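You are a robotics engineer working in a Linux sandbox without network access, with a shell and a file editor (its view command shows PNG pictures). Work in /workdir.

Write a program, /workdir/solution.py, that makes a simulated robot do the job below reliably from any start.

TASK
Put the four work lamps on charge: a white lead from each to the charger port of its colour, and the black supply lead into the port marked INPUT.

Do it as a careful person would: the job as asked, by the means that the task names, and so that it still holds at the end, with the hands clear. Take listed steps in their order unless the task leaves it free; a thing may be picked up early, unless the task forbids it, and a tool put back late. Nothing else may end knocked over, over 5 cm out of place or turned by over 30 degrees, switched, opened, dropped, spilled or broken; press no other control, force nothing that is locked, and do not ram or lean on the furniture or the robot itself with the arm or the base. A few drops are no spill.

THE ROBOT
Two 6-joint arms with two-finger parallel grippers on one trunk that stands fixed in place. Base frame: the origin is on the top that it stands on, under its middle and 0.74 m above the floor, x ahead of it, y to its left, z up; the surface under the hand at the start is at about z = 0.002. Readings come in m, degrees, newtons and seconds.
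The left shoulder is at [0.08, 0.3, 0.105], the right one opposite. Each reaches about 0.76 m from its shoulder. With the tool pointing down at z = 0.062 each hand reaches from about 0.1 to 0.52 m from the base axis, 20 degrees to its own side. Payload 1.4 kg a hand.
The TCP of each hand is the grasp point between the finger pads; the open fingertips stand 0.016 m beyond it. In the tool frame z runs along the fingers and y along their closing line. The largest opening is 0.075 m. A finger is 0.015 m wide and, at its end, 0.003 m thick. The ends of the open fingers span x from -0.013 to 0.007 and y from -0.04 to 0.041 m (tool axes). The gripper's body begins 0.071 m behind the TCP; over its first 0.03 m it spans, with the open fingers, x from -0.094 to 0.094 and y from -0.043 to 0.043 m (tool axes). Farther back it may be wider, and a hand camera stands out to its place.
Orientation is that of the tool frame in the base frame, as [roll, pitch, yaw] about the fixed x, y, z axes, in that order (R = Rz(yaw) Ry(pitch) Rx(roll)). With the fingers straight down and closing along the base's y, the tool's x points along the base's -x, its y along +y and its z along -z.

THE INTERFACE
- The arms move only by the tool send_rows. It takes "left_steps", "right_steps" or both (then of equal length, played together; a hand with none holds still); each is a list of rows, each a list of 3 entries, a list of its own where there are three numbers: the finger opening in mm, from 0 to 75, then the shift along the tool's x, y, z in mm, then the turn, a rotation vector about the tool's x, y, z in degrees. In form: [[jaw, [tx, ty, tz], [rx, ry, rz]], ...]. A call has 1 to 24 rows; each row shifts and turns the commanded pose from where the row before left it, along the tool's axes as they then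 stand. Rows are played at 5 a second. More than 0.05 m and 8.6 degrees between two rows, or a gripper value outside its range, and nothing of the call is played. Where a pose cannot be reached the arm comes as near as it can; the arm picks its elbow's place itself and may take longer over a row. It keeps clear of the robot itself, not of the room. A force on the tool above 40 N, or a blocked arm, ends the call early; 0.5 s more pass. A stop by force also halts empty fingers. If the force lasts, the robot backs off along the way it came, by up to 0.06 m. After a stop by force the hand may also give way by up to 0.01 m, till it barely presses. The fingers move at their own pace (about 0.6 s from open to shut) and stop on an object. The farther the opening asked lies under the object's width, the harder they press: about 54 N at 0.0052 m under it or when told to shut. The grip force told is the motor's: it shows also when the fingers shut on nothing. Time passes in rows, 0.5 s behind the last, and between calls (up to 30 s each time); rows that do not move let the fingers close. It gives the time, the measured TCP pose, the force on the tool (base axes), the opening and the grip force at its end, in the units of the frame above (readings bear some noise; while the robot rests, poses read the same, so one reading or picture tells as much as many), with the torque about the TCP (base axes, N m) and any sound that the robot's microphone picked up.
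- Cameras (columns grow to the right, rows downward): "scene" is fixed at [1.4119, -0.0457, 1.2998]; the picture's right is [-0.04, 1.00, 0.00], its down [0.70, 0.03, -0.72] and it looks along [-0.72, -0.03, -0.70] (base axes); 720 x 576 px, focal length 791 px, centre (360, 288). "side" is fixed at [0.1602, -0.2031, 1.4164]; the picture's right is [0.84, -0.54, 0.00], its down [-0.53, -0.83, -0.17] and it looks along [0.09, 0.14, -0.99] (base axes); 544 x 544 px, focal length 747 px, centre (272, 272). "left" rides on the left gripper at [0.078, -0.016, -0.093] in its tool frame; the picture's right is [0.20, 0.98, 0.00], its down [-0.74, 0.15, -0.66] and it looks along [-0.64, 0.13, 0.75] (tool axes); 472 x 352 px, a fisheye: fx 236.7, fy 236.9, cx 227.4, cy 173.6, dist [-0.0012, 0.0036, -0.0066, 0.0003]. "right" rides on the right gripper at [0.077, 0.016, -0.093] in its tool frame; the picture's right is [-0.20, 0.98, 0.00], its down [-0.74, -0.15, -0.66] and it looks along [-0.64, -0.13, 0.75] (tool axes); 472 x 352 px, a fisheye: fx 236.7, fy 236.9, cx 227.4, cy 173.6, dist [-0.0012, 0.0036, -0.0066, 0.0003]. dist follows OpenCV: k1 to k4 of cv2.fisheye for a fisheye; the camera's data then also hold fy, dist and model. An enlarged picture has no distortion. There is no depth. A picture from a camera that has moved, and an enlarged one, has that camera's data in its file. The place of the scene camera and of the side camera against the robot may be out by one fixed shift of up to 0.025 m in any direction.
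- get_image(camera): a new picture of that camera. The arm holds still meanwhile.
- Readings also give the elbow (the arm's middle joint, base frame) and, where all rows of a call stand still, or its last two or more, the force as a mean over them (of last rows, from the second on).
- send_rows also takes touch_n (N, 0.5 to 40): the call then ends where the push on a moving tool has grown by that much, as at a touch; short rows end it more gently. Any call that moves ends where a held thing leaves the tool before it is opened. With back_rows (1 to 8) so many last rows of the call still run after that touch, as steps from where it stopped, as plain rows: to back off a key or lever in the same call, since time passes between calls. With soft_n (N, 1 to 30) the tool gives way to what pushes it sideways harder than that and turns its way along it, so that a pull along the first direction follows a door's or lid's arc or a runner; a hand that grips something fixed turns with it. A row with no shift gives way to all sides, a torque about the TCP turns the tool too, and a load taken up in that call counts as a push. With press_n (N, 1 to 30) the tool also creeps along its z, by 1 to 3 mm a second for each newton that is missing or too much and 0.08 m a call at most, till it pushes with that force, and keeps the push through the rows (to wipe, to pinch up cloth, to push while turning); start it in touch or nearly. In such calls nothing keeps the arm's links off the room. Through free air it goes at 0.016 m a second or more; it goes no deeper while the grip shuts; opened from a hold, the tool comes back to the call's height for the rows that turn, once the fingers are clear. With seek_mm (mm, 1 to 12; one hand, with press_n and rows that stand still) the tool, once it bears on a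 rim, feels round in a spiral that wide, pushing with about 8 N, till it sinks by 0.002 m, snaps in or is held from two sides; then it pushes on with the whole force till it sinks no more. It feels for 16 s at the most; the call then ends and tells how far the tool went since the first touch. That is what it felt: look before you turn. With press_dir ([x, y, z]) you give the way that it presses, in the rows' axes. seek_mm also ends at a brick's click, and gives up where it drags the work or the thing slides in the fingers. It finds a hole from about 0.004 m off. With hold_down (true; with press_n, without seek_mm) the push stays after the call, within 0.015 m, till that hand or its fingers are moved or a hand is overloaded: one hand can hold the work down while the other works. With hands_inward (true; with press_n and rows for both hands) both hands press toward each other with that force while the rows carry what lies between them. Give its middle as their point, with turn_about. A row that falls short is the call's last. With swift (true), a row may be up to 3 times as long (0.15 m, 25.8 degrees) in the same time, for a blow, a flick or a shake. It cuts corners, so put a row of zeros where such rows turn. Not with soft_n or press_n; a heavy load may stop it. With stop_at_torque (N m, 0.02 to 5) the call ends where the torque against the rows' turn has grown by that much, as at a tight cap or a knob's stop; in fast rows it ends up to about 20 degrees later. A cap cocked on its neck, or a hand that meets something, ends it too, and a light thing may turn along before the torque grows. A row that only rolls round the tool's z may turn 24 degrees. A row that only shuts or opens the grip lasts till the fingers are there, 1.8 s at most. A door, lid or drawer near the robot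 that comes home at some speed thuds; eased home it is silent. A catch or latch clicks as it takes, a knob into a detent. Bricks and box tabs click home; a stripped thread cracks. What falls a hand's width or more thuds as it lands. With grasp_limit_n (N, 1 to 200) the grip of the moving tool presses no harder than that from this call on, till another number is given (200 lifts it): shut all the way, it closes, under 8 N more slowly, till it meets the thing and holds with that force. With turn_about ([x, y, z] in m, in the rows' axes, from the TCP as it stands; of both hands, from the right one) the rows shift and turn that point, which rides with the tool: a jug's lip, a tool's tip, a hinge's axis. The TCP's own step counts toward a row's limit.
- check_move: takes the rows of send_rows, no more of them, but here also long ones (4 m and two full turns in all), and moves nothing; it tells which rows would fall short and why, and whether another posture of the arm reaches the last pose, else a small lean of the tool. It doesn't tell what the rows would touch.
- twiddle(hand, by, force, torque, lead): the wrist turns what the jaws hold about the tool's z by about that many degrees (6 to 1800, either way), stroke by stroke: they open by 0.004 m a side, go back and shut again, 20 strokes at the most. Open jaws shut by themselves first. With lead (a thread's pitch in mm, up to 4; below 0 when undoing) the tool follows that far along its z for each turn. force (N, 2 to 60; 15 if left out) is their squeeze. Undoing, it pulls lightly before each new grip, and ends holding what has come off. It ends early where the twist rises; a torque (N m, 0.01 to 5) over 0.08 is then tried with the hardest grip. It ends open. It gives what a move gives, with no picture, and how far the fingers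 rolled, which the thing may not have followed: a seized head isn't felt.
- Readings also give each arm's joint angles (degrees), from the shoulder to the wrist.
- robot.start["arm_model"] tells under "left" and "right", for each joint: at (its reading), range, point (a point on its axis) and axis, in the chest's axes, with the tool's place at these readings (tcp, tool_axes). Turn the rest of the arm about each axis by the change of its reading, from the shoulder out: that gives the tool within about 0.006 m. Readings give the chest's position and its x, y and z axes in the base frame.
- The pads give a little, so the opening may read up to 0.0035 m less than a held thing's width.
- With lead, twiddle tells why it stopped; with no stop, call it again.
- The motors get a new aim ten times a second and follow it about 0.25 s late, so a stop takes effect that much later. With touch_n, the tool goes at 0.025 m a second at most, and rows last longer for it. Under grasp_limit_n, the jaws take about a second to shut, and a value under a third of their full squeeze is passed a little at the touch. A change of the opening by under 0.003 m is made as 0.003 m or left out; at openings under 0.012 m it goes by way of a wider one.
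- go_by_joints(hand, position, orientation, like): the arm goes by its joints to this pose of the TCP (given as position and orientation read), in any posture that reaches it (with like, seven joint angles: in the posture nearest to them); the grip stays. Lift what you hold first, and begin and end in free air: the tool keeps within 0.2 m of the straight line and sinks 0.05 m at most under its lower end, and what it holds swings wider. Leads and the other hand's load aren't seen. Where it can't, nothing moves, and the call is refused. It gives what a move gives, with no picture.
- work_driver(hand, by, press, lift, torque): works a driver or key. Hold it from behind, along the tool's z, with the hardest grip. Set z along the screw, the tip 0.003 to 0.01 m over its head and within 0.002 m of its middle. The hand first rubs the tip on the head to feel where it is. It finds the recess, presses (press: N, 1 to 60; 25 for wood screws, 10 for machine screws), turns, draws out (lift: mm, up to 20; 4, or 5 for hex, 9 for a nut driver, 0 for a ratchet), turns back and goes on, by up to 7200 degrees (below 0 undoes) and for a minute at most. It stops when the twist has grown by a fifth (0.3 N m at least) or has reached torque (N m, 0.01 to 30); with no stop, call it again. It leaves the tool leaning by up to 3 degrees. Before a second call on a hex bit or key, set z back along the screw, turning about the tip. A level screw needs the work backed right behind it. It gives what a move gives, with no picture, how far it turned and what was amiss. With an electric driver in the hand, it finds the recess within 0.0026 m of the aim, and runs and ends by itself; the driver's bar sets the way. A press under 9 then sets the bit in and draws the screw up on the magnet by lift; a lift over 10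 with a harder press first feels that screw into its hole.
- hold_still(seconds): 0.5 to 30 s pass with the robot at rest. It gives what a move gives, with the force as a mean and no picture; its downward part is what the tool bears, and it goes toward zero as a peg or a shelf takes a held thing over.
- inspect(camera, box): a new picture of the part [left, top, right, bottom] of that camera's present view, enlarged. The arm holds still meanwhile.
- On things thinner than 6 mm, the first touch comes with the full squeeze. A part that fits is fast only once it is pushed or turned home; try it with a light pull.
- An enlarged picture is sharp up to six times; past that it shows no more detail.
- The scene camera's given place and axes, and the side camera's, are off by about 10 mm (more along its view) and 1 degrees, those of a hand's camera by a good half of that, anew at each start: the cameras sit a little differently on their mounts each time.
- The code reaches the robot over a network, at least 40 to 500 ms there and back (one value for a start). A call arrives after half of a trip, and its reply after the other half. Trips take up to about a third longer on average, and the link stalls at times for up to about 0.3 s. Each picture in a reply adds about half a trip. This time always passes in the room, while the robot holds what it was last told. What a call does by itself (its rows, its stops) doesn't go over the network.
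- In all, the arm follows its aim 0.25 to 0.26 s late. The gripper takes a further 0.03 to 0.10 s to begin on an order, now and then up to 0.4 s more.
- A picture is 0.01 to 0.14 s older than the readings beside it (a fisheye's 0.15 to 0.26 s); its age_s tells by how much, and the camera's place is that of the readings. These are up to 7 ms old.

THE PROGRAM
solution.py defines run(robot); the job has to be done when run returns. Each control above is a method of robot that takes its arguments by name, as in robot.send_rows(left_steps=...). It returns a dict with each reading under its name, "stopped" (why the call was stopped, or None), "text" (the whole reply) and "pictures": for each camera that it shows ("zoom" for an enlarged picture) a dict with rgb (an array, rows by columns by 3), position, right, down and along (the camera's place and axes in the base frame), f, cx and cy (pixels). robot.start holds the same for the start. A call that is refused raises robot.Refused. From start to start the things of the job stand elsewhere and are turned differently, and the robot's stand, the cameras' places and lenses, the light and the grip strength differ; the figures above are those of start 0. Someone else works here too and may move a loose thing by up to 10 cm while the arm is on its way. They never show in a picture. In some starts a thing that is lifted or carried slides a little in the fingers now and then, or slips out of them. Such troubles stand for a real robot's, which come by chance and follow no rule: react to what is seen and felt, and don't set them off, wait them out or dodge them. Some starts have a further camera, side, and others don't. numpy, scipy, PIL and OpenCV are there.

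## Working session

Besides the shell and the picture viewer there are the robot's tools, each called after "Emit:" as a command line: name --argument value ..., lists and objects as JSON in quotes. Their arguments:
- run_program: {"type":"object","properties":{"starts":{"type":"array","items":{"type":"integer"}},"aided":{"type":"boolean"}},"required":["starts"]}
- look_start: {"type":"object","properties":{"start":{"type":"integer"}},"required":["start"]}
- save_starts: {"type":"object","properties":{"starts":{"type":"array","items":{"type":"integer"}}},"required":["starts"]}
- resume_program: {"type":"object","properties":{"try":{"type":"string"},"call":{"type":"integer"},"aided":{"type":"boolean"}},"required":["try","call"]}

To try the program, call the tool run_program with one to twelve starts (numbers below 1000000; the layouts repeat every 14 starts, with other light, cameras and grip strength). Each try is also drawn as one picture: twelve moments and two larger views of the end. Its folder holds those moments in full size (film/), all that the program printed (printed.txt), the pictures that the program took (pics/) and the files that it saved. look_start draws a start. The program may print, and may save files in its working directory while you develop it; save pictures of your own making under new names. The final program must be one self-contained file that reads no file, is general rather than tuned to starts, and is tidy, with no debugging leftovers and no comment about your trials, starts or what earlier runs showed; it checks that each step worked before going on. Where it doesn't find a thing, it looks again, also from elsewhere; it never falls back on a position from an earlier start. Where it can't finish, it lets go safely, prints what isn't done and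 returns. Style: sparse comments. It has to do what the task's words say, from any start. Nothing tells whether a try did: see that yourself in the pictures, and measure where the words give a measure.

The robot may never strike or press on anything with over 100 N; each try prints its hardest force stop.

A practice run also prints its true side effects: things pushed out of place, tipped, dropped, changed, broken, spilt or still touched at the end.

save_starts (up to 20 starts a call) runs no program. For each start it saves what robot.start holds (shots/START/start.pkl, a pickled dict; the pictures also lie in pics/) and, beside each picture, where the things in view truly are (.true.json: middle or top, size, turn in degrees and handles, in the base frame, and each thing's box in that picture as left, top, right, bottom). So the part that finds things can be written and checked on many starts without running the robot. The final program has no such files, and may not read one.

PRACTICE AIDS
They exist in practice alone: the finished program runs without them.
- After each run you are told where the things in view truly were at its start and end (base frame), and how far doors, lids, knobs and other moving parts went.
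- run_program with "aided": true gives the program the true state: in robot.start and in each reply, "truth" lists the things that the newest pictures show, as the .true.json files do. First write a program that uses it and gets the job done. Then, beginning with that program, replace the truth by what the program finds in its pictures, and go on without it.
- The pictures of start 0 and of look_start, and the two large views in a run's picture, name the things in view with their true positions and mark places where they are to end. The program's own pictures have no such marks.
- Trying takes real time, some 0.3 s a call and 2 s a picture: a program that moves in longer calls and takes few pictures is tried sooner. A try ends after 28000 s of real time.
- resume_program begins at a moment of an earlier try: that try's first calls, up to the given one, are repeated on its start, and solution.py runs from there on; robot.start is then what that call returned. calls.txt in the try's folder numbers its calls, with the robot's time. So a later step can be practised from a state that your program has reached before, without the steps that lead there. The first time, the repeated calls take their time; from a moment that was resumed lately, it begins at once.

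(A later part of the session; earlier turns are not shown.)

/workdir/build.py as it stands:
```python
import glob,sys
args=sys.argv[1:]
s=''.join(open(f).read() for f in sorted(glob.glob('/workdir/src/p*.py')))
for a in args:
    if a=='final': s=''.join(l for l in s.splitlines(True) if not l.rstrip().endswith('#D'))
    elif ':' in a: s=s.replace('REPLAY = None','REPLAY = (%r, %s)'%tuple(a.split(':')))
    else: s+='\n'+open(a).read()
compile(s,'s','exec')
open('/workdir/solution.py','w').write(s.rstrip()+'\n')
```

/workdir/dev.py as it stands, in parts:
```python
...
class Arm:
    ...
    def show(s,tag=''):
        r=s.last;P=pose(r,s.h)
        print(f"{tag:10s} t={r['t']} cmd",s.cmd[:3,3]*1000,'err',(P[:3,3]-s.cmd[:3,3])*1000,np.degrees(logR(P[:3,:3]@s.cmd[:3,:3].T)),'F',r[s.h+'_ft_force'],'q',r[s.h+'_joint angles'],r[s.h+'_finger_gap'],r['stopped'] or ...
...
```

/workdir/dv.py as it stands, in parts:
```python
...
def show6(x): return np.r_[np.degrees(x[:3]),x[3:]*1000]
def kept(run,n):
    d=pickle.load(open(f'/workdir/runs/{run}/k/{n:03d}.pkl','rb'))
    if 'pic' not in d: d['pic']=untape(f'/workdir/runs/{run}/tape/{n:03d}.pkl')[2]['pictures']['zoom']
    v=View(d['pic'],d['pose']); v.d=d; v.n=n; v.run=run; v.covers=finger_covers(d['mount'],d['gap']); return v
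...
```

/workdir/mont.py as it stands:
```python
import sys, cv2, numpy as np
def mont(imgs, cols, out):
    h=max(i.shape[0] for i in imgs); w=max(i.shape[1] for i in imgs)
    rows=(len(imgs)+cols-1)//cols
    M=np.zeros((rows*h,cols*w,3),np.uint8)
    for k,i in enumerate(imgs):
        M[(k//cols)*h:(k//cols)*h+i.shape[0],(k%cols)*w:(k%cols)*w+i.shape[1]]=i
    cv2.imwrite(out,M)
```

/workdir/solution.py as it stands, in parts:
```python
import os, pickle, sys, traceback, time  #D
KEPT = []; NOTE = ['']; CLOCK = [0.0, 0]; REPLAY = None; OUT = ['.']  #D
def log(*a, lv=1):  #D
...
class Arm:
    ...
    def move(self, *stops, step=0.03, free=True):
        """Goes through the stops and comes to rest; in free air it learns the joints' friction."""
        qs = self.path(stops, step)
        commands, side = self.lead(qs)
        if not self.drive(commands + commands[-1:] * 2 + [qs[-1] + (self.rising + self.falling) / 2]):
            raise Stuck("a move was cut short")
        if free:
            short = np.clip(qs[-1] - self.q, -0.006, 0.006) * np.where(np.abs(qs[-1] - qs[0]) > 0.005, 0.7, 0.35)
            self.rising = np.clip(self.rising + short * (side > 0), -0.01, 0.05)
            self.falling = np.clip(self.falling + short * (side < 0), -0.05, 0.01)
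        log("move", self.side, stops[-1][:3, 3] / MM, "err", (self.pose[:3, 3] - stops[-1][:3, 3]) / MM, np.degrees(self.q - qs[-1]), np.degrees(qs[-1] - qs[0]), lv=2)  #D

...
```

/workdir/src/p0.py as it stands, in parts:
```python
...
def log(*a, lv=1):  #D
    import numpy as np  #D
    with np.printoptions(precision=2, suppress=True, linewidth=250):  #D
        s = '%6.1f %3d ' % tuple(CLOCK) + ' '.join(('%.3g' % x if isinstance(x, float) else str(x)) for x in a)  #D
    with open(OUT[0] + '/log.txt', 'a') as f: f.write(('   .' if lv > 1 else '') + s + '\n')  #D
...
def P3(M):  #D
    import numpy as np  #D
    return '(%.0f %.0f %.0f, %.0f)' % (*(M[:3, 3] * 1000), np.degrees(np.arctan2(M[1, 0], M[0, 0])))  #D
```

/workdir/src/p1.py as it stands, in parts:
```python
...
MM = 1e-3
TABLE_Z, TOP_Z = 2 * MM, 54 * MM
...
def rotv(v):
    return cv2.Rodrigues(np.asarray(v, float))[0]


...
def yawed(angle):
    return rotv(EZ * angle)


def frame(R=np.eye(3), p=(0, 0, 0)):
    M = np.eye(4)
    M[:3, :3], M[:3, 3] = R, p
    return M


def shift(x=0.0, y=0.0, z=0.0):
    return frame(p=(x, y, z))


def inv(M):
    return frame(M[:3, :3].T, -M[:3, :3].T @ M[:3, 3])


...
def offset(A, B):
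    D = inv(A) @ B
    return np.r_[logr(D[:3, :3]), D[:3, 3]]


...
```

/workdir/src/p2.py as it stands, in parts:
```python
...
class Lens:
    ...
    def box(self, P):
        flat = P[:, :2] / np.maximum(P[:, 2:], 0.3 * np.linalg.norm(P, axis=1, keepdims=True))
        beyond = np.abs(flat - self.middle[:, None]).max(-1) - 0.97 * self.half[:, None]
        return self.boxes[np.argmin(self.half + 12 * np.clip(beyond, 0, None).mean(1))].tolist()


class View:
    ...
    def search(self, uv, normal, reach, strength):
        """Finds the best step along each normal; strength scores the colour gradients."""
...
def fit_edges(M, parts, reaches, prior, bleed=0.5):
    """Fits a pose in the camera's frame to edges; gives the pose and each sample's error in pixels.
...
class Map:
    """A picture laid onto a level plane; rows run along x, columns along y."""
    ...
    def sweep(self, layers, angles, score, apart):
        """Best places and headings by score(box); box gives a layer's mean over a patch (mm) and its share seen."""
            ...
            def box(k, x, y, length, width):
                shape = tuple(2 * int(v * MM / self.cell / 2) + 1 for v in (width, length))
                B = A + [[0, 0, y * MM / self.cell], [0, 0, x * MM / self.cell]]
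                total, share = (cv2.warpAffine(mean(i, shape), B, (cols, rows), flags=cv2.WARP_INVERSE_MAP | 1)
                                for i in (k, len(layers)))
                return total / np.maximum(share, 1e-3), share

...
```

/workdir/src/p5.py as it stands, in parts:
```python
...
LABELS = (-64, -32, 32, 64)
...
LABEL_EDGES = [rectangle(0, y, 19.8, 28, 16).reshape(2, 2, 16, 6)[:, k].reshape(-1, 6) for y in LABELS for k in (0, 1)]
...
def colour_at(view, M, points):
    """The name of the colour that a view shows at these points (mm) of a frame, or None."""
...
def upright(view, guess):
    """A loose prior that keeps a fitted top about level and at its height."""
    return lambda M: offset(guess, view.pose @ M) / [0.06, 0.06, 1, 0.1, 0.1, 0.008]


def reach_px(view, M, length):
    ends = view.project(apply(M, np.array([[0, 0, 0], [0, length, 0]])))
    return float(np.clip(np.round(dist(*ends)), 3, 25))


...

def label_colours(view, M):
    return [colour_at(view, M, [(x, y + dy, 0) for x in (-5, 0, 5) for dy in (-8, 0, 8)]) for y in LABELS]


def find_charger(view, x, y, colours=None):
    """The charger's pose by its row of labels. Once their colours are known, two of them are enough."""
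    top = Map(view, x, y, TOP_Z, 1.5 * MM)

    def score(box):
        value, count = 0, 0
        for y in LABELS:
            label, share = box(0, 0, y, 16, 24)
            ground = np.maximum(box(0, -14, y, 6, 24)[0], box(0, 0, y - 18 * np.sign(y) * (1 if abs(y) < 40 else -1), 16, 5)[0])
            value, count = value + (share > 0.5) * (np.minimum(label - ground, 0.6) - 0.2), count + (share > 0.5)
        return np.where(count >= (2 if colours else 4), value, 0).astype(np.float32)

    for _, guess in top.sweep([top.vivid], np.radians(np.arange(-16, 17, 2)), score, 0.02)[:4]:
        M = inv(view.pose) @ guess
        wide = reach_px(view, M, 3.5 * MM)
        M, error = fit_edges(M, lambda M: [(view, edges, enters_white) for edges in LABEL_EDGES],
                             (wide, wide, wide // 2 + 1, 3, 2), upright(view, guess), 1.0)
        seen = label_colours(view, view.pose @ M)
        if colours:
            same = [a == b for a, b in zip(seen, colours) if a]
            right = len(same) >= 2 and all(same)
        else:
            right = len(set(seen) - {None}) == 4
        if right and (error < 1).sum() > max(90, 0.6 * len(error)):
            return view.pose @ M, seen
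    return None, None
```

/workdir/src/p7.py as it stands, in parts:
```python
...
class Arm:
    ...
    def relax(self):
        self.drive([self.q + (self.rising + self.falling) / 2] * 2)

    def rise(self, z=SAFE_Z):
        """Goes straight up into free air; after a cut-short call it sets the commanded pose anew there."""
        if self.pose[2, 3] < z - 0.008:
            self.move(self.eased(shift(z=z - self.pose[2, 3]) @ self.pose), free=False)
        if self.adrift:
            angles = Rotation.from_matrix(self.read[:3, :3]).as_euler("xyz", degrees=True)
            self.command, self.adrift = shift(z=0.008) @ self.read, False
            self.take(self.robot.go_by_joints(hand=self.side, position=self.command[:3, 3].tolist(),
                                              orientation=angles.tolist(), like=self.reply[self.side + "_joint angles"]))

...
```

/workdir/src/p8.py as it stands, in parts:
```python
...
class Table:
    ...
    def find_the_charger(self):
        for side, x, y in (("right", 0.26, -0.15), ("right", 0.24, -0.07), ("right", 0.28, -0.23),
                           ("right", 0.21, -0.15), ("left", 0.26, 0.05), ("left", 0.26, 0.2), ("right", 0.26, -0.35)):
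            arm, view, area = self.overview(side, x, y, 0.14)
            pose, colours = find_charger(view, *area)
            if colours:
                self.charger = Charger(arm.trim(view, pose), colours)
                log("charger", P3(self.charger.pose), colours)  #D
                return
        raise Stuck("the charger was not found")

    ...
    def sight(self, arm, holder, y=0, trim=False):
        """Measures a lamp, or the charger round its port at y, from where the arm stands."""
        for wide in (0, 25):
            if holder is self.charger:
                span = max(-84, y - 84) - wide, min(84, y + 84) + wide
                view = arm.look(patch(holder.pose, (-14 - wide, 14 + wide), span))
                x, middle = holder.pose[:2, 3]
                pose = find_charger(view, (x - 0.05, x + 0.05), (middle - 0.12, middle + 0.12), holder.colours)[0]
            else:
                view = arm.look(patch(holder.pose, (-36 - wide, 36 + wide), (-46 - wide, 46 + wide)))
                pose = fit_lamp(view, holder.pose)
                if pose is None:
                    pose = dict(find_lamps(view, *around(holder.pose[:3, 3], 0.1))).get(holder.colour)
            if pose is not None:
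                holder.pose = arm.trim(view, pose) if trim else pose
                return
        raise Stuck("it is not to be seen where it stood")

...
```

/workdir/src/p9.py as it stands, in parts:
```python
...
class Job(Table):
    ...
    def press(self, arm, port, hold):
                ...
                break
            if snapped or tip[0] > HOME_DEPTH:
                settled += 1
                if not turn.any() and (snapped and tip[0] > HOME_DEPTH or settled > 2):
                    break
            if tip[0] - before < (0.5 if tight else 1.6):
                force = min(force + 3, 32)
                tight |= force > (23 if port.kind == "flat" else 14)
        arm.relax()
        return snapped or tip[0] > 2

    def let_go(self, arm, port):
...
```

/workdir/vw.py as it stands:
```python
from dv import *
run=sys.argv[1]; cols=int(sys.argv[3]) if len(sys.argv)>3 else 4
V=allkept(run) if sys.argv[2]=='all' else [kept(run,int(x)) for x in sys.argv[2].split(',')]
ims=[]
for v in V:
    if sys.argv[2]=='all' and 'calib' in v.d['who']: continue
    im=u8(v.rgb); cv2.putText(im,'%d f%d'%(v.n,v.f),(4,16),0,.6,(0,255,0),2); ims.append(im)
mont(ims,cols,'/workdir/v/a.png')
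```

View /workdir/v/a.png

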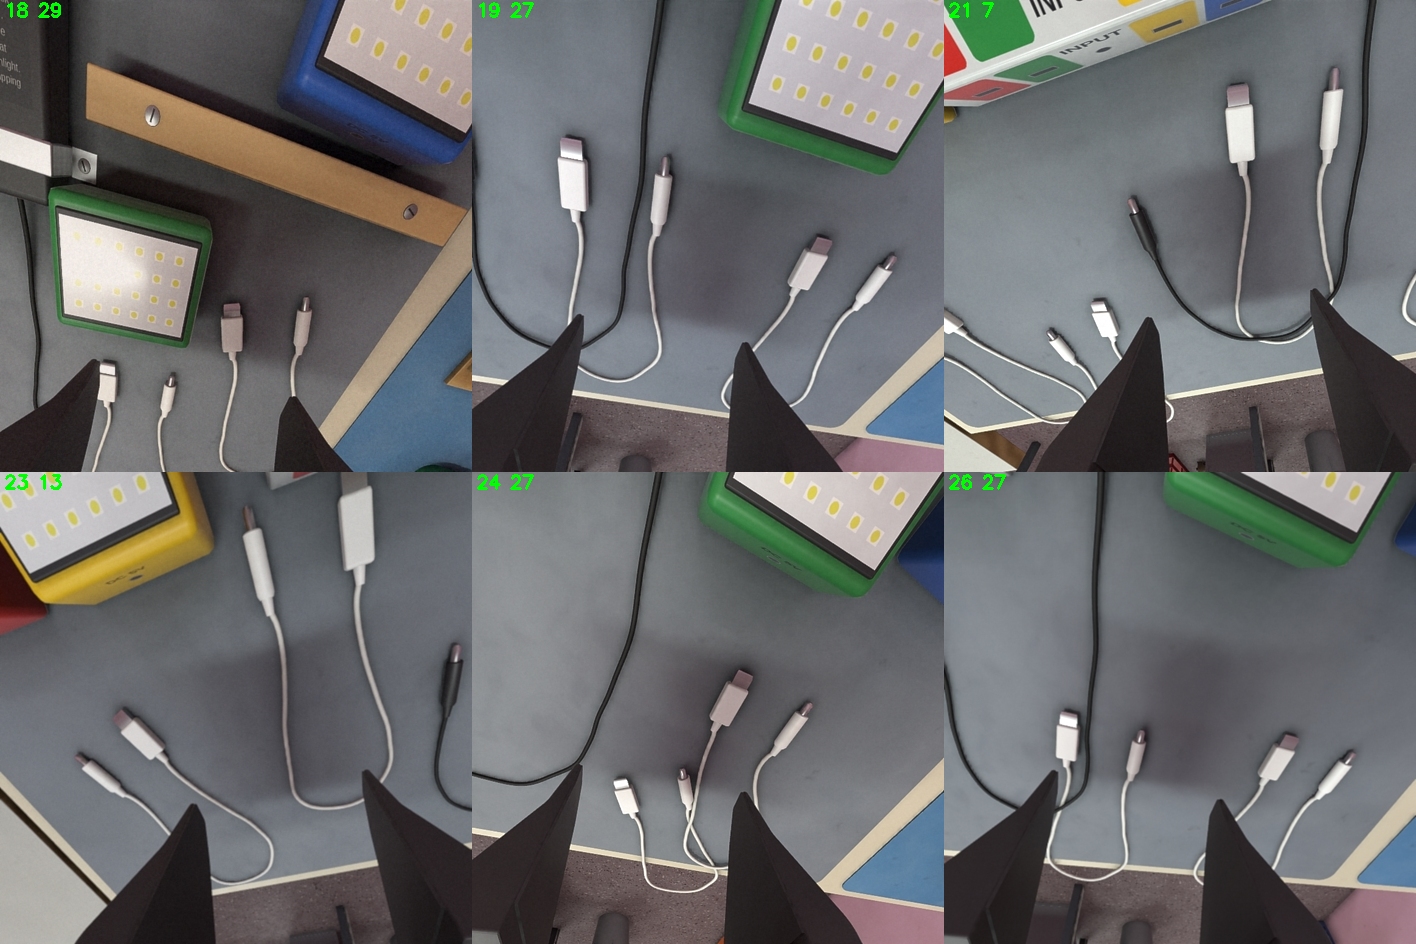

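```bash
cd /workdir && python vw.py 021_start3 299,301,302,538 4; sed -n '/SERVE red port/,/seated red port/p' runs/021_start3/log.txt | grep "move\|tip" | tail -32 | cut -c1-190
```

```text
   . 384.1 333 pic 333 right line_up/tip/sight
   . 384.1 333 tip [ 0.15 -0.07 -0.17 -1.07  1.44  0.46] F [-0.2  0.2 -0.4] site [ 212.48 -111.35   53.02] [-0.65  0.2  -3.9 ]
   . 386.2 334 move right [ 249.22 -178.27   37.34] err [-0.82  2.87  1.64] [-0.03 -0.3  -0.05  0.02 -1.04  0.04] [ 0.15  0.26 -0.2  -0.19 -0.09 -0.04]
   . 386.2 335 pic 335 right line_up/tip/sight
   . 386.2 336 pic 336 right line_up/tip/sight
   . 386.2 336 tip [-1.1  -0.25 -0.07 -1.05 -3.41  1.79] F [ 1.5  0.8 -0.7] site [ 212.46 -111.68   52.99] [-0.69  0.22 -4.  ]
   . 388.3 337 move right [ 249.08 -178.67   37.35] err [-1.58 -0.73 -0.26] [-0.03 -0.22  0.34  0.01 -0.07 -0.04] [-0.03  0.26  0.09  0.01  1.07 -0.01]
   . 388.3 338 pic 338 right line_up/tip/sight
   . 388.3 338 tip [ 0.11 -0.1  -0.   -0.16  0.81 -0.02] F [-1.3  0.1 -1.5] site [ 212.75 -111.78   52.93] [-0.58  0.26 -3.98]
   . 390.0 339 move right [ 249.38 -178.74   37.13] err [3.02 0.34 1.06] [-0.26  0.06 -0.43 -0.08  0.04  0.07] [-0.08  0.28 -0.35 -0.07 -0.03 -0.09]
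   . 390.0 340 pic 340 right line_up/tip/sight
   . 390.0 340 tip [-0.15  0.16 -0.59 -5.55  0.36  0.83] F [2.9 0.4 0.7] site [ 211.94 -110.74   52.95] [-0.56  0.03 -3.73]
   . 391.6 341 move right [ 248.92 -177.53   37.29] err [1.18 0.63 0.8 ] [-0.02  0.11 -0.33  0.12 -0.02  0.05] [ 0.63 -0.22  0.51 -0.04  0.05  0.05]
   . 393.4 342 move right [ 239.94 -176.95   37.29] err [5.46 0.95 1.4 ] [-0.17 -0.18 -0.44 -0.65  0.25 -0.57] [ 1.04 -1.73  2.07 -0.23 -0.04  0.96]
   . 393.4 343 pic 343 right press/tip/sight
   . 393.4 343 tip [-0.3   1.52  0.47  0.76 -1.17  0.63] F [5.  1.4 1.9] site [ 211.58 -110.72   53.48] [-0.37  0.35 -3.86]
   . 395.1 345 pic 345 right press/tip/sight
   . 395.1 345 tip [-0.33  1.45  0.4   0.9  -1.05  0.67] F [ 2.3 -0.3 -1.1] site [ 210.1  -111.02   53.75] [-0.39  0.67 -3.78]
   . 396.6 347 pic 347 right press/tip/sight
   . 396.6 347 tip [-3.93 -0.1   1.82  4.14 -2.52  3.6 ] F [ 3.9 -1.1 -1.5] site [ 211.62 -111.83   46.69] [-4.2   0.02 -4.94]
   . 398.0 349 pic 349 right press/tip/sight
   . 398.0 349 tip [ 2.28  1.48 -0.08  2.87 -0.26  0.7 ] F [ 5.8 -4.3 -2.2] site [ 209.13 -110.74   53.81] [-0.39  0.72 -3.53]
   . 399.5 352 pic 352 right press/tip/sight
   . 399.5 352 tip [ 0.65  0.35  0.2   4.39 -0.26  0.7 ] F [ 9.2  1.4 -2.9] site [ 208.35 -111.6    54.13] [-0.39  0.97 -3.44]
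   . 401.0 355 pic 355 right press/tip/sight
   . 401.0 355 tip [ 0.4   0.15  0.32  6.01 -0.23  0.64] F [15.1  0.6 -0.5] site [ 206.79 -111.16   54.27] [-0.43  1.27 -3.25]
   . 402.5 358 pic 358 right press/tip/sight
   . 402.5 359 pic 359 right press/tip/sight
   . 402.5 359 tip [ 0.12 -0.61  0.34  9.3  -0.2   0.56] F [17.9  0.5 -0.8] site [ 207.5  -111.24   54.2 ] [-0.52  1.01 -3.26]
   . 407.9 362 move right [ 235.9  -176.6    63.09] err [ 1.  -0.7 -0.5] [-0.29  0.12 -0.01 -0.11 -0.    0.01] [-0.   -1.83 -4.09  5.92 -0.   -0.  ]
   . 409.3 363 move right [ 236.9 -177.3   82. ] err [2.1  0.9  1.49] [-0.04 -0.12 -0.35 -0.11  0.01 -0.02] [ 0.   -1.03 -3.49  4.52  0.    0.  ]
   . 410.6 364 move right [ 261.78 -176.12   82.  ] err [0.52 0.62 0.49] [-0.11 -0.14 -0.   -0.15 -0.24  0.09] [ 0.03  0.64 -1.28 -3.69  2.86 -3.59]
```

View /workdir/v/a.png

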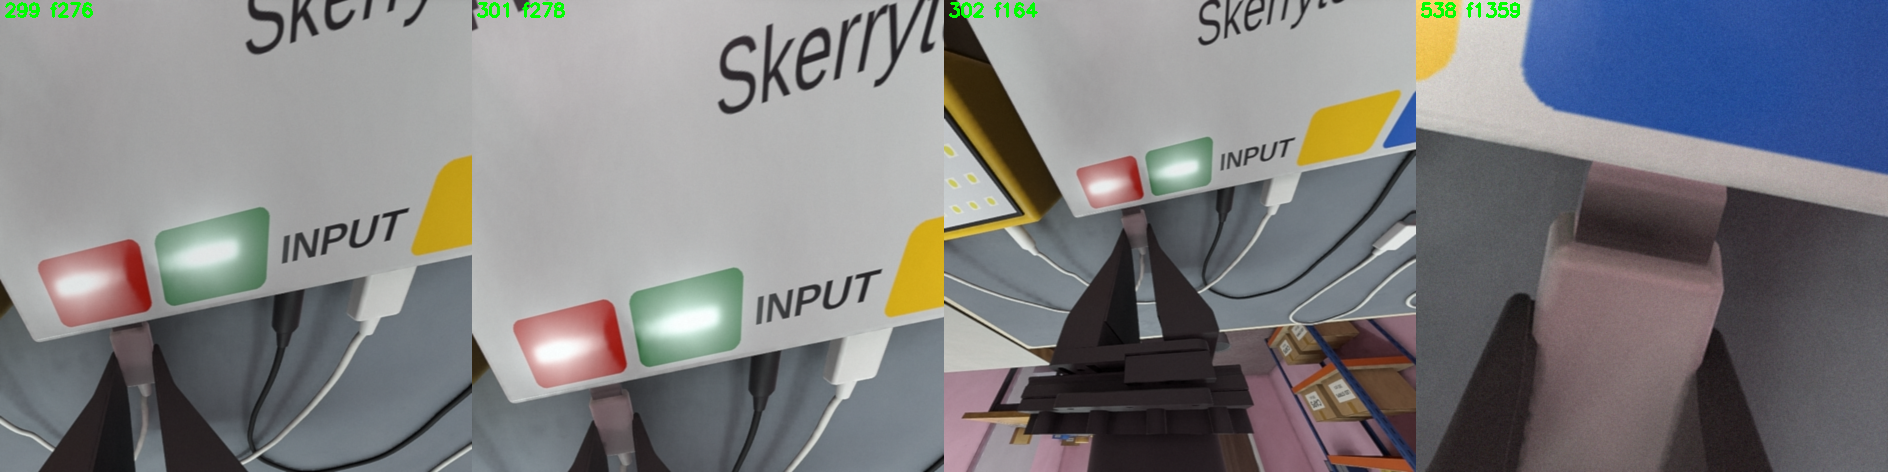

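```bash
cd /workdir && python - <<'E'
s=open('src/p5.py').read()
a=s.index("def label_colours(")
s=s[:a]+'''def label_colours(view, M):
    spots = [(x, dy) for x in (-7, 0, 7) for dy in (-10, 0, 10) if x or dy]
    return [colour_at(view, M, [(x, y + dy, 0) for x, dy in spots]) for y in LABELS]


def label_rows(view, x, y, least):
    """Guesses for the charger's pose at which so many labels show."""
    top = Map(view, x, y, TOP_Z, 1.5 * MM)

    def score(box):
        value, count = 0, 0
        for y in LABELS:
            label, share = box(0, 0, y, 16, 24)
            beside = y + np.sign(y) * (18 if abs(y) > 40 else -18)
            ground = np.maximum(box(0, -14, y, 6, 24)[0], box(0, 0, beside, 16, 5)[0])
            value = value + (share > 0.5) * (np.minimum(label - ground, 0.6) - 0.12)
            count = count + (share > 0.5)
        return np.where(count >= least, value, 0).astype(np.float32)

    yield from (guess for _, guess in top.sweep([top.vivid], np.radians(np.arange(-16, 17, 2)), score, 0.02)[:4])


def find_charger(view, guesses, colours=None):
    """The charger's pose by its row of labels, and their colours. Once these are known, two labels are enough."""
    best = 0.6, None, None
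    for guess in guesses:
        M = inv(view.pose) @ guess
        wide = reach_px(view, M, 3.5 * MM)
        M, error = fit_edges(M, lambda M: [(view, edges, enters_white) for edges in LABEL_EDGES],
                             (wide, wide, wide // 2 + 1, 3, 2), upright(view, guess), 1.0)
        seen = label_colours(view, view.pose @ M)
        if colours:
            right = any(seen) and all(a == b for a, b in zip(seen, colours) if a)
        else:
            right = len(set(seen) - {None}) == 4
        share = (error < 1).sum() / max(len(error), 135)
        if right and share > best[0]:
            best = share, view.pose @ M, seen
        if best[0] > 0.85:
            break
    return best[1:]
'''
open('src/p5.py','w').write(s)
s=open('src/p8.py').read()
s=s.replace("pose, colours = find_charger(view, *area)","pose, colours = find_charger(view, label_rows(view, *area, 4))")
s=s.replace("pose = find_charger(view, (x - 0.05, x + 0.05), (middle - 0.12, middle + 0.12), holder.colours)[0]",
"""rows = label_rows(view, (x - 0.05, x + 0.05), (middle - 0.12, middle + 0.12), 2)
                pose = find_charger(view, itertools.chain([holder.pose], rows), holder.colours)[0]""")
open('src/p8.py','w').write(s)
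E
cat > t38.py <<'E'
from dv import *
import re,time
for run in ['021_start3','021_start2']:
    last=None; out=[]
    for l in open(f'runs/{run}/log.txt'):
        m=re.search(r' (\d+) tip .*site \[(.*?)\] \[(.*?)\]',l)
        if not m: continue
        n=int(m[1]); p=np.array(m[2].split(),float)/1000; r=np.radians(np.array(m[3].split(),float))
        if abs(p[1]+.11)>.03: continue
        M=frame(rotv(r),p); v=kept(run,n)
        g=M if last is None or n-last[0]>8 else last[1]
        t=time.time()
        rows=label_rows(v,(p[0]-.05,p[0]+.05),(p[1]-.12,p[1]+.12),2)
        P,c=find_charger(v,itertools.chain([g],rows),['red','green','yellow','blue'])
        t=time.time()-t
        if P is None: print(run,n,'none'); continue
        tip=shift(y=-0.064*0)
        d=show6(offset(M,P)); last=n,P
        out.append(d)
        if np.abs(d).max()>0.5 or t>.25: print(run,n,d,c,round(t,2))
    print(len(out),np.median(np.abs(out),0))
for n in (301,302,335,358):
    v=kept('021_start3',n); g=frame(yawed(np.radians(-4)),(.2125,-.111,.054))
    P,c=find_charger(v,itertools.chain([g],label_rows(v,(.16,.26),(-.23,.01),2)),['red','green','yellow','blue']); print(n,P if P is None else P3(P),c)
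    P,c=find_charger(v,label_rows(v,(.16,.26),(-.23,.01),2),['red','green','yellow','blue']); print(n,P if P is None else P3(P),c)
E
python t38.py
```

```text
021_start3 347 [ 3.72  1.04  1.39 -2.51  0.1   7.2 ] ['red', 'green', 'yellow', None] 0.04
021_start3 565 [-2.31 -0.15 -0.62 -1.4  -0.15  5.01] [None, 'green', None, 'blue'] 0.04
72 [0.   0.01 0.   0.   0.   0.  ]
47 [0.   0.01 0.   0.   0.   0.  ]
301 (214 -111 54, -4) ['red', None, 'yellow', None]
301 (214 -111 54, -4) ['red', None, 'yellow', None]
302 (213 -111 54, -4) ['red', None, 'yellow', None]
302 (213 -111 54, -4) ['red', None, 'yellow', None]
335 (212 -112 53, -4) ['red', None, 'yellow', None]
335 None None
358 (207 -111 54, -3) ['red', 'green', 'yellow', None]
358 None None
```

```bash
cd /workdir && cat > t39.py <<'E'
# replay tape offline with the old program, noting joint lags of free moves
import sys,types,pickle,numpy as np
np.set_printoptions(precision=2,suppress=True,linewidth=200)
run=sys.argv[1]
src=open(f'runs/{run}/solution.py').read().replace('REPLAY = None','REPLAY = (%r, 99999)'%run).replace("OUT = ['.']","OUT = ['/tmp/rep']")
src=src.replace('''        if free:
            short''','''        DATA.append((self.side, free, CLOCK[1], qs[0], qs[-1], self.q.copy(), side, self.rising.copy(), self.falling.copy(), self.gap))
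        if free:
            short''')
import os; os.makedirs('/tmp/rep',exist_ok=True); os.system('rm -rf /tmp/rep/*')
G={'DATA':[]}; exec(src,G)
class R: Refused=type('Refused',(Exception,),{})
G['run'](R())
pickle.dump(G['DATA'],open(f'lag_{run}.pkl','wb'))
E
(time python t39.py 021_start3) 2>&1 | tail -5 & python t39.py 021_start2 ; wait; python - <<'E'
import pickle,numpy as np
np.set_printoptions(precision=2,suppress=True,linewidth=200)
D=pickle.load(open('/workdir/lag_021_start3.pkl','rb'))
for s,free,n,q0,q1,q,side,ri,fa,gap in D:
    if s=='right' and 130<n<345:
        lag=q1+(ri+fa)/2+(ri-fa)/2*side-q
        print(n,int(free),' '.join('%s%5.2f'%('+' if sd>0 else '-' if sd<0 else ' ',np.degrees(l))+('  ' if abs(b-a)>.001 else '? ') for sd,l,a,b in zip(side,lag,q0,q)),np.degrees(ri[[1,2,3,4]]),np.degrees(fa[[1,2,3,4]]),np.degrees(q).round())
E
```

```text
Not plugged in: green port

real	1m17.557s
user	1m15.825s
sys	0m1.064s
132 0  -0.09   --1.11   --0.73   + 0.67    -0.18?   -0.17?  [0.72 0.72 0.76 0.66] [-0.93 -0.99 -0.96 -0.74] [ -0.   5. 111.  63.  93.  -4.]
134 1 + 0.30   --0.97   + 1.20   + 0.35    -0.00   + 1.02   [0.72 0.72 0.76 0.66] [-0.93 -0.99 -0.96 -0.74] [  9.  -2. 116.  66.  93.   8.]
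136 1 + 0.35   + 0.61   + 0.55   --0.99   + 0.74   + 0.80   [0.72 0.96 0.52 0.66] [-0.96 -0.99 -0.96 -0.74] [ 10.   0. 125.  55.  94.  10.]
138 1 + 0.58   --0.78   + 0.65   + 0.62     0.13?    0.47?  [0.64 0.72 0.52 0.71] [-0.96 -0.99 -0.98 -0.74] [ 10.  -2. 126.  55.  94.  10.]
141 1 + 0.48   --1.12   + 0.90   + 0.64   + 0.60   + 0.72   [0.64 0.67 0.55 0.71] [-0.83 -0.99 -0.98 -0.74] [ 10.  -3. 128.  55.  94.  11.]
143 1 --0.54   --0.91   + 0.76   + 0.55   --0.90?    0.07?  [0.64 0.83 0.58 0.67] [-1.04 -0.99 -0.98 -0.74] [ 11.  -5. 129.  55.  94.  11.]
145 0   0.16?  --0.65   + 0.97   + 1.52   --0.93     0.32   [0.64 0.78 0.57 0.67] [-0.95 -0.99 -0.98 -0.79] [ 11.  -7. 130.  55.  94.  11.]
182 0   0.19   --0.76   --0.96   + 0.07     0.01     0.20   [0.64 0.78 0.57 0.67] [-0.95 -0.99 -0.98 -0.79] [ 10. -10. 127.  63.  94.  14.]
183 0   0.07?  --0.68   --0.79   + 0.10    -0.06?    0.09?  [0.64 0.78 0.57 0.67] [-0.95 -0.99 -0.98 -0.79] [ 10. -11. 124.  67.  94.  14.]
184 1 --0.34   + 0.51   --1.00   --1.10   --0.41   --0.61   [0.64 0.78 0.57 0.67] [-0.95 -0.99 -0.98 -0.79] [ 10.  -5. 119.  65.  93.  10.]
187 1 --0.54   + 0.77   --1.45   + 0.61   + 0.83   --0.74   [0.55 0.78 0.57 0.67] [-0.95 -1.   -1.07 -0.67] [ 10.   8. 106.  66.  93.   7.]
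189 1 --0.79   + 0.47   --0.96   + 0.35   + 0.84   --0.92   [0.7  0.78 0.6  0.79] [-0.95 -1.24 -1.07 -0.67] [ 9. 15. 97. 67. 93.  6.]
191 1 + 0.10   + 0.66   + 0.23   --1.26     0.22   --1.05   [0.54 0.78 0.43 0.81] [-0.95 -1.04 -1.07 -0.67] [ 13.   7. 117.  56.  93.   5.]
193 1 --0.53   + 0.85   + 0.13   --1.30   + 0.94?  --0.54   [0.62 0.54 0.43 0.81] [-0.95 -1.04 -1.2  -0.67] [ 11.   7. 118.  54.  93.   3.]
195 0 + 0.29   + 1.54   + 0.91   --3.31   + 0.80     0.11?  [0.7  0.3  0.43 0.85] [-0.95 -1.04 -1.27 -0.67] [ 12.   8. 120.  52.  94.   3.]
197 0 + 0.34?  --0.77   --1.27   + 0.22   --0.34     0.26?  [0.7  0.3  0.43 0.85] [-0.95 -1.04 -1.27 -0.67] [ 12.   4. 112.  64.  93.   3.]
199 0  -0.07   --1.24   --1.08   + 0.37     0.11?    0.09   [0.7  0.3  0.43 0.85] [-0.95 -1.04 -1.27 -0.67] [ 11.   4. 110.  66.  93.   3.]
200 1 + 0.20   + 0.97   --1.53   + 0.71     0.55   + 1.17   [0.7  0.3  0.43 0.85] [-0.95 -1.04 -1.27 -0.67] [42. 17. 95. 70. 93. 42.]
202 1 + 0.19   + 0.94   +-0.63   --0.82   + 1.21   + 0.60   [0.89 0.3  0.62 0.85] [-0.95 -1.28 -1.27 -0.67] [ 42.  16. 106.  59.  93.  47.]
204 1 +-0.02   --1.32   + 0.27   --0.80   + 1.12   + 0.48   [0.93 0.06 0.62 1.09] [-0.95 -1.28 -1.03 -0.67] [ 44.  15. 107.  58.  94.  48.]
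207 1 +-0.01   --0.71   +-0.11   --0.73   + 1.36?  + 0.54   [0.93 0.21 0.62 1.11] [-1.19 -1.28 -0.95 -0.67] [ 45.  13. 109.  58.  94.  49.]
209 1 + 0.05   --0.91   + 0.03   + 0.45   + 1.27?  + 0.55   [ 0.93 -0.01  0.62  1.2 ] [-0.95 -1.28 -0.87 -0.67] [ 45.  13. 109.  58.  94.  49.]
211 0 + 0.48   --0.77   + 0.29   --0.45    -0.11   + 0.86   [0.93 0.02 0.56 1.23] [-0.94 -1.28 -0.87 -0.67] [ 46.  11. 110.  57.  94.  50.]
227 0  -0.21?  --1.25   --0.80   + 0.32     0.21    -0.05?  [0.93 0.02 0.56 1.23] [-0.94 -1.28 -0.87 -0.67] [ 47.  10. 106.  65.  93.  50.]
228 0  -0.11   --1.16   --0.75   + 0.41     0.26?   -0.04   [0.93 0.02 0.56 1.23] [-0.94 -1.28 -0.87 -0.67] [ 47.  10. 103.  68.  93.  50.]
229 1 --0.32   + 1.18   --1.49   --0.60   --0.08   --0.77   [0.93 0.02 0.56 1.23] [-0.94 -1.28 -0.87 -0.67] [43. 13. 99. 67. 92. 43.]
232 1 --0.54   + 0.38   --1.02   + 0.10   --0.89   --0.99   [1.1  0.02 0.56 1.23] [-0.94 -1.43 -0.68 -0.43] [-19. -11. 120.  69.  91. -19.]
234 1 + 0.02   + 0.76   --1.47   + 0.62   + 0.70   --0.95   [0.86 0.02 0.32 1.23] [-0.94 -1.19 -0.68 -0.67] [-19.  17.  96.  68.  94. -25.]
236 1 --0.37   + 1.13   +-0.31   --0.91   --0.83   --0.42   [0.79 0.02 0.53 0.98] [-0.94 -1.39 -0.68 -0.67] [-19.  16. 107.  57.  94. -26.]
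238 0 --0.47   + 0.96   + 0.92   --2.19   --0.86     0.25?  [ 1.03 -0.21  0.53  0.98] [-0.94 -1.39 -0.84 -0.79] [-19.  18. 109.  53.  94. -26.]
240 0  -0.19?  --1.37   --1.17   + 0.45     0.03?    0.19?  [ 1.03 -0.21  0.53  0.98] [-0.94 -1.39 -0.84 -0.79] [-19.  14. 100.  65.  94. -26.]
242 0  -0.18?  --1.33?  --0.82   + 0.36     0.10?   -0.04?  [ 1.03 -0.21  0.53  0.98] [-0.94 -1.39 -0.84 -0.79] [-20.  14.  98.  67.  94. -26.]
243 1 + 0.28   --1.21   + 0.48   --0.92     0.07?  + 1.06   [ 1.03 -0.21  0.53  0.98] [-0.94 -1.39 -0.84 -0.79] [-15.  -0. 114.  66.  94. -15.]
245 1 --0.13   + 0.56   + 0.15   --1.25   + 0.63   + 1.05   [1.03 0.03 0.53 0.98] [-1.13 -1.39 -0.9  -0.79] [-14.   3. 122.  56.  94. -14.]
247 1   0.09   --1.19   + 0.43   --1.15   --0.91    -0.03?  [0.79 0.12 0.53 0.74] [-1.13 -1.39 -1.14 -0.79] [-14.   0. 124.  55.  94. -14.]
250 1 --0.10   --1.23   + 0.53    -0.29?  --0.75   --0.20   [0.79 0.33 0.53 0.74] [-1.17 -1.39 -1.14 -0.83] [-15.  -2. 126.  55.  94. -15.]
252 1 --0.34   --1.07   + 0.49   + 0.23   + 0.50     0.42?  [0.79 0.47 0.53 0.74] [-1.21 -1.39 -1.14 -0.8 ] [-15.  -2. 127.  56.  95. -15.]
254 1 --0.31   + 0.95?   -0.42?  --1.06   --0.84     0.38   [0.79 0.49 0.42 0.66] [-1.11 -1.39 -1.14 -0.8 ] [-15.  -3. 127.  55.  94. -15.]
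256 0 --0.42   --0.71   + 0.65   + 1.30   --0.38   --0.48   [0.84 0.49 0.42 0.66] [-1.11 -1.39 -1.09 -0.81] [-16.  -5. 129.  55.  94. -16.]
276 0   1.28   --2.03   --0.24   +-0.13     0.95     0.48   [0.84 0.49 0.42 0.66] [-1.11 -1.39 -1.09 -0.81] [-22.  -3. 121.  66.  89. -18.]
277 0   1.47   --1.71   --0.13   +-0.07     1.00     0.69   [0.84 0.49 0.42 0.66] [-1.11 -1.39 -1.09 -0.81] [-24.  -3. 117.  70.  88. -18.]
278 1 + 1.92   --1.59   + 1.21   --1.54   + 2.54   + 1.66   [0.84 0.49 0.42 0.66] [-1.11 -1.39 -1.09 -0.81] [-17.  -4. 118.  66.  92. -16.]
281 1 + 1.79   +-0.14   --0.08   + 0.08   + 2.56   --0.05   [0.84 0.73 0.42 0.9 ] [-1.35 -1.39 -1.33 -0.81] [-11.  13. 100.  67.  92. -17.]
283 1 + 1.62   + 0.14   + 0.99   --1.49   + 2.56   --0.16   [0.6  0.73 0.18 1.14] [-1.35 -1.15 -1.33 -0.81] [-10.  11. 113.  56.  92. -23.]
285 0 + 1.52?  + 0.90   + 1.44   --2.46   + 2.55     0.53?  [0.36 0.91 0.18 1.38] [-1.35 -1.15 -1.45 -0.81] [-10.  12. 116.  52.  93. -23.]
287 0 + 2.26   --1.49   --0.60   +-0.03   + 2.72     0.56   [0.36 0.91 0.18 1.38] [-1.35 -1.15 -1.45 -0.81] [-11.   8. 107.  64.  92. -23.]
289 1 + 1.76   + 1.13   --0.08   +-0.12   - 1.06   + 1.91   [0.36 0.91 0.18 1.38] [-1.35 -1.15 -1.45 -0.81] [ 28.   4. 108.  69.  91.  28.]
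291 1 + 1.86   + 1.57   + 1.04   --1.75   + 2.68?  + 1.07   [ 0.6   0.91 -0.03  1.38] [-1.35 -0.91 -1.45 -0.57] [ 26.   6. 117.  58.  91.  31.]
293 1 + 2.00   --0.16   + 1.07   --1.48   + 2.66?  + 1.32   [ 0.84  1.   -0.03  1.62] [-1.35 -0.91 -1.66 -0.57] [ 27.   4. 119.  57.  91.  31.]
296 1 + 2.08   - 0.06   + 0.88    -0.77   + 2.75   + 1.50   [ 0.84  1.05 -0.03  1.86] [-1.11 -0.91 -1.53 -0.57] [ 28.   2. 121.  57.  91.  32.]
298 1 + 2.36   + 1.24   + 1.04    -0.83   + 2.69   + 1.66   [ 0.84  0.93 -0.03  2.1 ] [-0.87 -0.91 -1.53 -0.57] [ 28.   2. 121.  57.  92.  32.]
300 1 + 2.21   + 1.56   --0.25   +-0.33   + 2.64     0.55   [ 1.08  1.01 -0.03  2.34] [-0.87 -0.91 -1.53 -0.57] [ 28.   3. 120.  58.  92.  33.]
304 0 - 0.41   + 1.88   --0.67   +-0.09     1.39   - 0.19   [ 1.33  1.01 -0.13  2.55] [-0.87 -0.79 -1.53 -0.57] [ 25.   6. 116.  58.  91.  30.]
305 0   1.37   --0.05   --0.21   +-0.06     1.52     0.84   [ 1.33  1.01 -0.13  2.55] [-0.87 -0.79 -1.53 -0.57] [ 24.   3. 110.  66.  90.  30.]
306 1 - 0.71   + 1.17   - 0.03   +-0.19   + 3.01   - 0.19   [ 1.33  1.01 -0.13  2.55] [-0.87 -0.79 -1.53 -0.57] [21. 17. 90. 72. 93. 22.]
308 1 + 2.07   + 1.28   + 0.97   --1.60   + 3.06   + 1.41   [ 1.21  1.01 -0.18  2.79] [-0.87 -0.54 -1.53 -0.57] [ 25.  13. 111.  55.  93.  25.]
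309 0 - 0.41   + 1.73   + 1.04   --1.92   + 2.92     0.50?  [ 1.26  0.98 -0.18  2.86] [-0.87 -0.54 -1.58 -0.57] [ 24.  14. 113.  52.  93.  25.]
311 0   1.50   --0.35   --0.60   + 0.29     1.71     0.85   [ 1.26  0.98 -0.18  2.86] [-0.87 -0.54 -1.58 -0.57] [ 24.  10. 103.  66.  92.  25.]
313 1 - 0.79   + 1.47   --0.46   + 0.14   + 2.94   - 0.07   [ 1.26  0.98 -0.18  2.86] [-0.87 -0.54 -1.58 -0.57] [22. 14. 99. 67. 93. 24.]
315 1 - 0.73   + 1.16   + 1.47   --1.97     1.61   + 1.14   [1.41 0.98 0.05 2.86] [-0.87 -0.49 -1.58 -0.57] [ 21.   9. 114.  56.  93.  49.]
317 0 - 0.71   + 2.03   + 1.37   --2.65   + 3.02   --0.16   [1.24 1.22 0.05 2.86] [-0.87 -0.49 -1.82 -0.57] [ 21.  11. 118.  51.  93.  49.]
319 0 + 2.19   --0.37   --0.40   + 0.01     1.56     0.46   [1.24 1.22 0.05 2.86] [-0.87 -0.49 -1.82 -0.57] [ 21.   7. 108.  64.  93.  49.]
321 1 + 2.36   --0.46   + 1.56   +-0.27   + 2.90   - 0.02   [1.24 1.22 0.05 2.86] [-0.87 -0.49 -1.82 -0.57] [ 27.   3. 111.  66.  93.  28.]
323 1 + 1.84   + 1.37   + 1.18   --1.73   - 0.91   + 1.21   [ 1.24  1.46 -0.17  2.86] [-0.63 -0.49 -1.82 -0.57] [ 26.   8. 117.  58.  89.  29.]
325 1 + 1.75   --0.54   + 1.26   +-0.23   + 2.75   + 1.43   [ 1.33  1.26 -0.17  2.86] [-0.63 -0.49 -1.75 -0.33] [ 27.   7. 118.  58.  91.  30.]
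328 1 + 1.83   --0.28   + 1.31   --1.73   - 1.13   + 1.56   [ 1.33  1.26 -0.19  2.79] [-0.57 -0.49 -1.75 -0.33] [ 27.   5. 120.  58.  89.  31.]
331 1 + 1.98   --0.09   + 1.12   +-0.34   + 2.74   + 1.50   [ 1.33  1.29 -0.19  2.79] [-0.36 -0.49 -1.75 -0.09] [ 27.   4. 121.  58.  91.  31.]
334 1 + 1.97   + 1.63?  --0.44   --1.77   - 0.95     0.72?  [ 1.33  1.17 -0.25  2.75] [-0.17 -0.49 -1.75 -0.09] [ 27.   4. 121.  58.  89.  31.]
337 1   1.22?  + 1.66?  + 0.83    -1.01?  + 2.82     0.81?  [ 1.44  1.17 -0.25  2.75] [-0.17 -0.47 -1.75  0.03] [ 27.   4. 121.  58.  90.  31.]
339 1 - 0.69   + 1.45   --0.04   --1.67     1.38?    0.70?  [ 1.51  1.05 -0.25  2.8 ] [-0.17 -0.47 -1.75  0.03] [ 27.   5. 120.  58.  90.  31.]
341 1 + 1.97   --0.28   + 1.39    -1.11     1.44?    0.72   [ 1.49  1.05 -0.25  2.8 ] [-0.17 -0.23 -1.73  0.03] [ 27.   5. 120.  58.  90.  31.]
342 0 + 2.13   --0.03   + 1.73   --1.08     1.16   + 2.08   [ 1.49  1.29 -0.25  2.8 ] [-0.21 -0.23 -1.73  0.03] [ 28.   3. 122.  57.  91.  32.]
```

```bash
cd /workdir && sed -n '/SERVE red lamp/,/seated red lamp/p' runs/021_start3/log.txt | grep -v " pic " | tail -24 | cut -c1-190; python - <<'E'
import pickle
for n in range(258,277):
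    name,given,reply=pickle.load(open(f'/workdir/runs/021_start3/tape/{n:03d}.pkl','rb'))
    if name=='inspect': continue
    t=reply['text']
    print(n,name,len(given['right_steps']),[l for l in t.splitlines() if not l.startswith(('left','right_j','right_e','chest','right_f','right_t','right_g'))][:8] )
E
```

```text
   . 302.5 253 tip [ 0.1  -0.24  0.27 -0.91 -0.48  0.98] F [-0.4  0.7 -0.7] site [ 185.27 -376.15   53.67] [-0.03  0.14 -0.02]
   . 304.1 254 move right [ 249.14 -376.13   38.35] err [ 0.66 -0.27  0.57] [ 0.03 -0.16 -0.03 -0.08  0.04 -0.12] [-0.24  0.13  0.03 -0.38 -0.17  0.02]
   . 304.1 255 tip [ 0.27  0.21  0.2  -2.78  0.37  0.42] F [-0.4  1.7  0.1] site [ 185.18 -376.16   53.69] [ 0.14  0.1  -0.09]
 304.1 255 lined up [-2.78  0.37  0.42]
   . 306.2 256 move right [ 240.06 -376.16   38.42] err [5.34 0.26 1.  ] [ 0.13 -0.4  -0.16 -0.87 -0.43  0.02] [-0.75 -1.8   1.82  0.2  -0.21 -0.53]
   . 306.2 257 tip [-0.    1.85 -0.03  0.51 -0.15  0.21] F [-0.6  1.8  0.5] site [ 184.49 -376.08   54.  ] [ 0.16  0.45 -0.04]
   . 307.8 259 tip [ 0.24 -0.33  4.24  1.98 -0.2   0.29] F [ 2.5  1.7 -1.1] site [ 180.17 -376.03   54.72] [-0.02  0.34 -4.07]
 307.8 259 push 5 [0. 0. 0.] [ 1.98 -0.2   0.29] [ 2.5  1.7 -1.1]
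   . 309.2 261 tip [-0.35  0.14  1.3   3.35 -0.19  0.26] F [ 7.9  0.6 -1.8] site [ 179.43 -376.15   55.22] [-0.06  0.94 -4.24]
 309.2 261 push 8 [0. 0. 0.] [ 3.35 -0.19  0.26] [ 7.9  0.6 -1.8]
   . 310.6 264 tip [-0.34  0.26  0.95  3.84 -0.19  0.27] F [11.   0.2 -1.4] site [ 178.54 -376.3    55.28] [-0.04  1.27 -4.17]
 310.6 264 push 11 [0. 0. 0.] [ 3.84 -0.19  0.27] [11.   0.2 -1.4]
   . 312.0 267 tip [-0.5   0.27  0.59  4.35 -0.17  0.27] F [11.8  0.7 -1.7] site [ 178.04 -376.18   55.21] [-0.08  1.52 -4.2 ]
 312.0 267 push 14 [0. 0. 0.] [ 4.35 -0.17  0.27] [11.8  0.7 -1.7]
 313.8 269 heard snap
   . 313.8 270 tip [-17.66   1.01  -1.09   9.34  -0.07   0.25] F [12.8  3.6 -2.8] site [ 176.07 -377.26   56.26] [ 0.48  3.84 -3.11]
 313.8 270 push 17 [-0.33  0.    0.  ] [ 9.34 -0.07  0.25] [12.8  3.6 -2.8]
   . 315.6 273 tip [-4.01 -1.51  1.88  9.23 -0.02  0.41] F [19.6 -3.7 -1.1] site [ 175.1  -375.72   55.38] [-0.15  2.51 -4.1 ]
 315.6 273 push 17 [0. 0. 0.] [ 9.23 -0.02  0.41] [19.6 -3.7 -1.1]
   . 320.6 276 move right [ 231.5  -379.8    64.42] err [ 2.1 -2.5  1.3] [-1.32  0.92 -1.14  0.56 -1.03 -0.23] [ 0.   -1.79 -4.28  6.07  0.    0.  ]
   . 321.9 277 move right [ 233.6 -382.3   82. ] err [ 2.6  -3.6   2.62] [-1.51  0.6  -1.25  0.49 -1.08 -0.43] [-0.   -0.82 -3.03  3.84  0.   -0.  ]
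   . 323.5 278 move right [ 253.83 -378.25   82.  ] err [ 0.67 -1.55  0.72] [-1.71  0.48 -0.72  0.45 -1.89 -0.69] [ 7.94 -1.74  1.61 -4.75  5.73  2.39]
   . 323.5 279 trim right [ 3.79 -0.52  0.01] -1.45
 323.5 280 seated red lamp 9.7 1
258 send_rows 4 ['t: 307.8', 'right_position: [0.24, -0.378, 0.0412]', 'right_orientation: [-175.6, -1.7, -179.9]', 'right_mean force: [1.12, 0.91, -1.2]', "right joints allow a turn about the tool's z of: [140.0, -110.0]", 'stops so far: 2']
260 send_rows 3 ['t: 309.2', 'right_position: [0.2376, -0.3797, 0.0413]', 'right_orientation: [-176.1, -1.6, 177.0]', 'right_mean force: [8.53, -0.1, -2.12]', "right joints allow a turn about the tool's z of: [140.0, -110.0]", 'stops so far: 2']
262 check_move 1 ['every row is in reach']
263 send_rows 3 ['t: 310.6', 'right_position: [0.2361, -0.3799, 0.0411]', 'right_orientation: [-176.1, -1.8, 176.7]', 'right_mean force: [10.65, -0.02, -1.76]', "right joints allow a turn about the tool's z of: [140.0, -110.0]", 'stops so far: 2']
265 check_move 1 ['every row is in reach']
266 send_rows 3 ['t: 312.0', 'right_position: [0.235, -0.38, 0.0408]', 'right_orientation: [-176.2, -2.0, 176.3]', 'right_mean force: [12.08, 0.66, -1.51]', "right joints allow a turn about the tool's z of: [0.0, -100.0]", 'stops so far: 2']
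268 check_move 3 ['every row is in reach']
269 send_rows 5 ['t: 313.8', 'right_position: [0.227, -0.3837, 0.0396]', 'right_orientation: [166.2, -3.7, 175.7]', 'right_mean force: [12.83, 2.75, -3.22]', "right joints allow a turn about the tool's z of: [110.0, -50.0]", 'heard: snap', 'stops so far: 2']
271 check_move 3 ['every row is in reach']
272 send_rows 5 ['t: 315.6', 'right_position: [0.2272, -0.3793, 0.0395]', 'right_orientation: [-179.7, -4.8, 177.6]', 'right_mean force: [19.06, -3.84, -1.64]', "right joints allow a turn about the tool's z of: [0.0, -70.0]", 'stops so far: 2']
274 send_rows 5 ['t: 317.4', 'right_position: [0.2334, -0.3808, 0.0407]', 'right_orientation: [179.2, -3.2, 176.7]', "right joints allow a turn about the tool's z of: [150.0, -100.0]", 'stops so far: 2']
275 send_rows 2 ['t: 318.6', 'right_position: [0.2315, -0.3798, 0.0413]', 'right_orientation: [179.0, -3.7, 176.7]', 'right_mean force: [-1.63, 1.7, -0.04]', "right joints allow a turn about the tool's z of: [150.0, -100.0]", 'stops so far: 2']
276 send_rows 7 ['t: 320.6', 'right_position: [0.2336, -0.3823, 0.0676]', 'right_orientation: [177.9, -3.7, 175.6]', "right joints allow a turn about the tool's z of: [150.0, -100.0]", 'stops so far: 2']
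```

```bash
cd /workdir && python - <<'E'
s=open('src/p9.py').read()
s=s.replace('''        arm.relax()
        return snapped or''','''        arm.relax()
        arm.adrift = True
        return snapped or''')
open('src/p9.py','w').write(s)
s=open('src/p7.py').read()
s=s.replace("after a cut-short call it sets","after a hard push or a stop it sets")
open('src/p7.py','w').write(s)
E
cat > lg.sh <<'E'
#!/bin/bash
# short log
grep -v "^   \." runs/$1/log.txt | grep -v " push \| hover \| gap \| heard snap\| short \| visit \| pushed \| lined up\| mount \| rail " | cut -c1-${2:-170}
E
cat > sm.sh <<'E'
#!/bin/bash
for r in runs/$1_start*; do echo "== $r $(tail -1 $r/log.txt)"; grep "TROUBLE\|STOPPED\|REFUSED" $r/log.txt | cut -c1-210; cat $r/printed.txt | tail -5; done
E
chmod +x lg.sh sm.sh; python build.py
```

```text
(no output)
```

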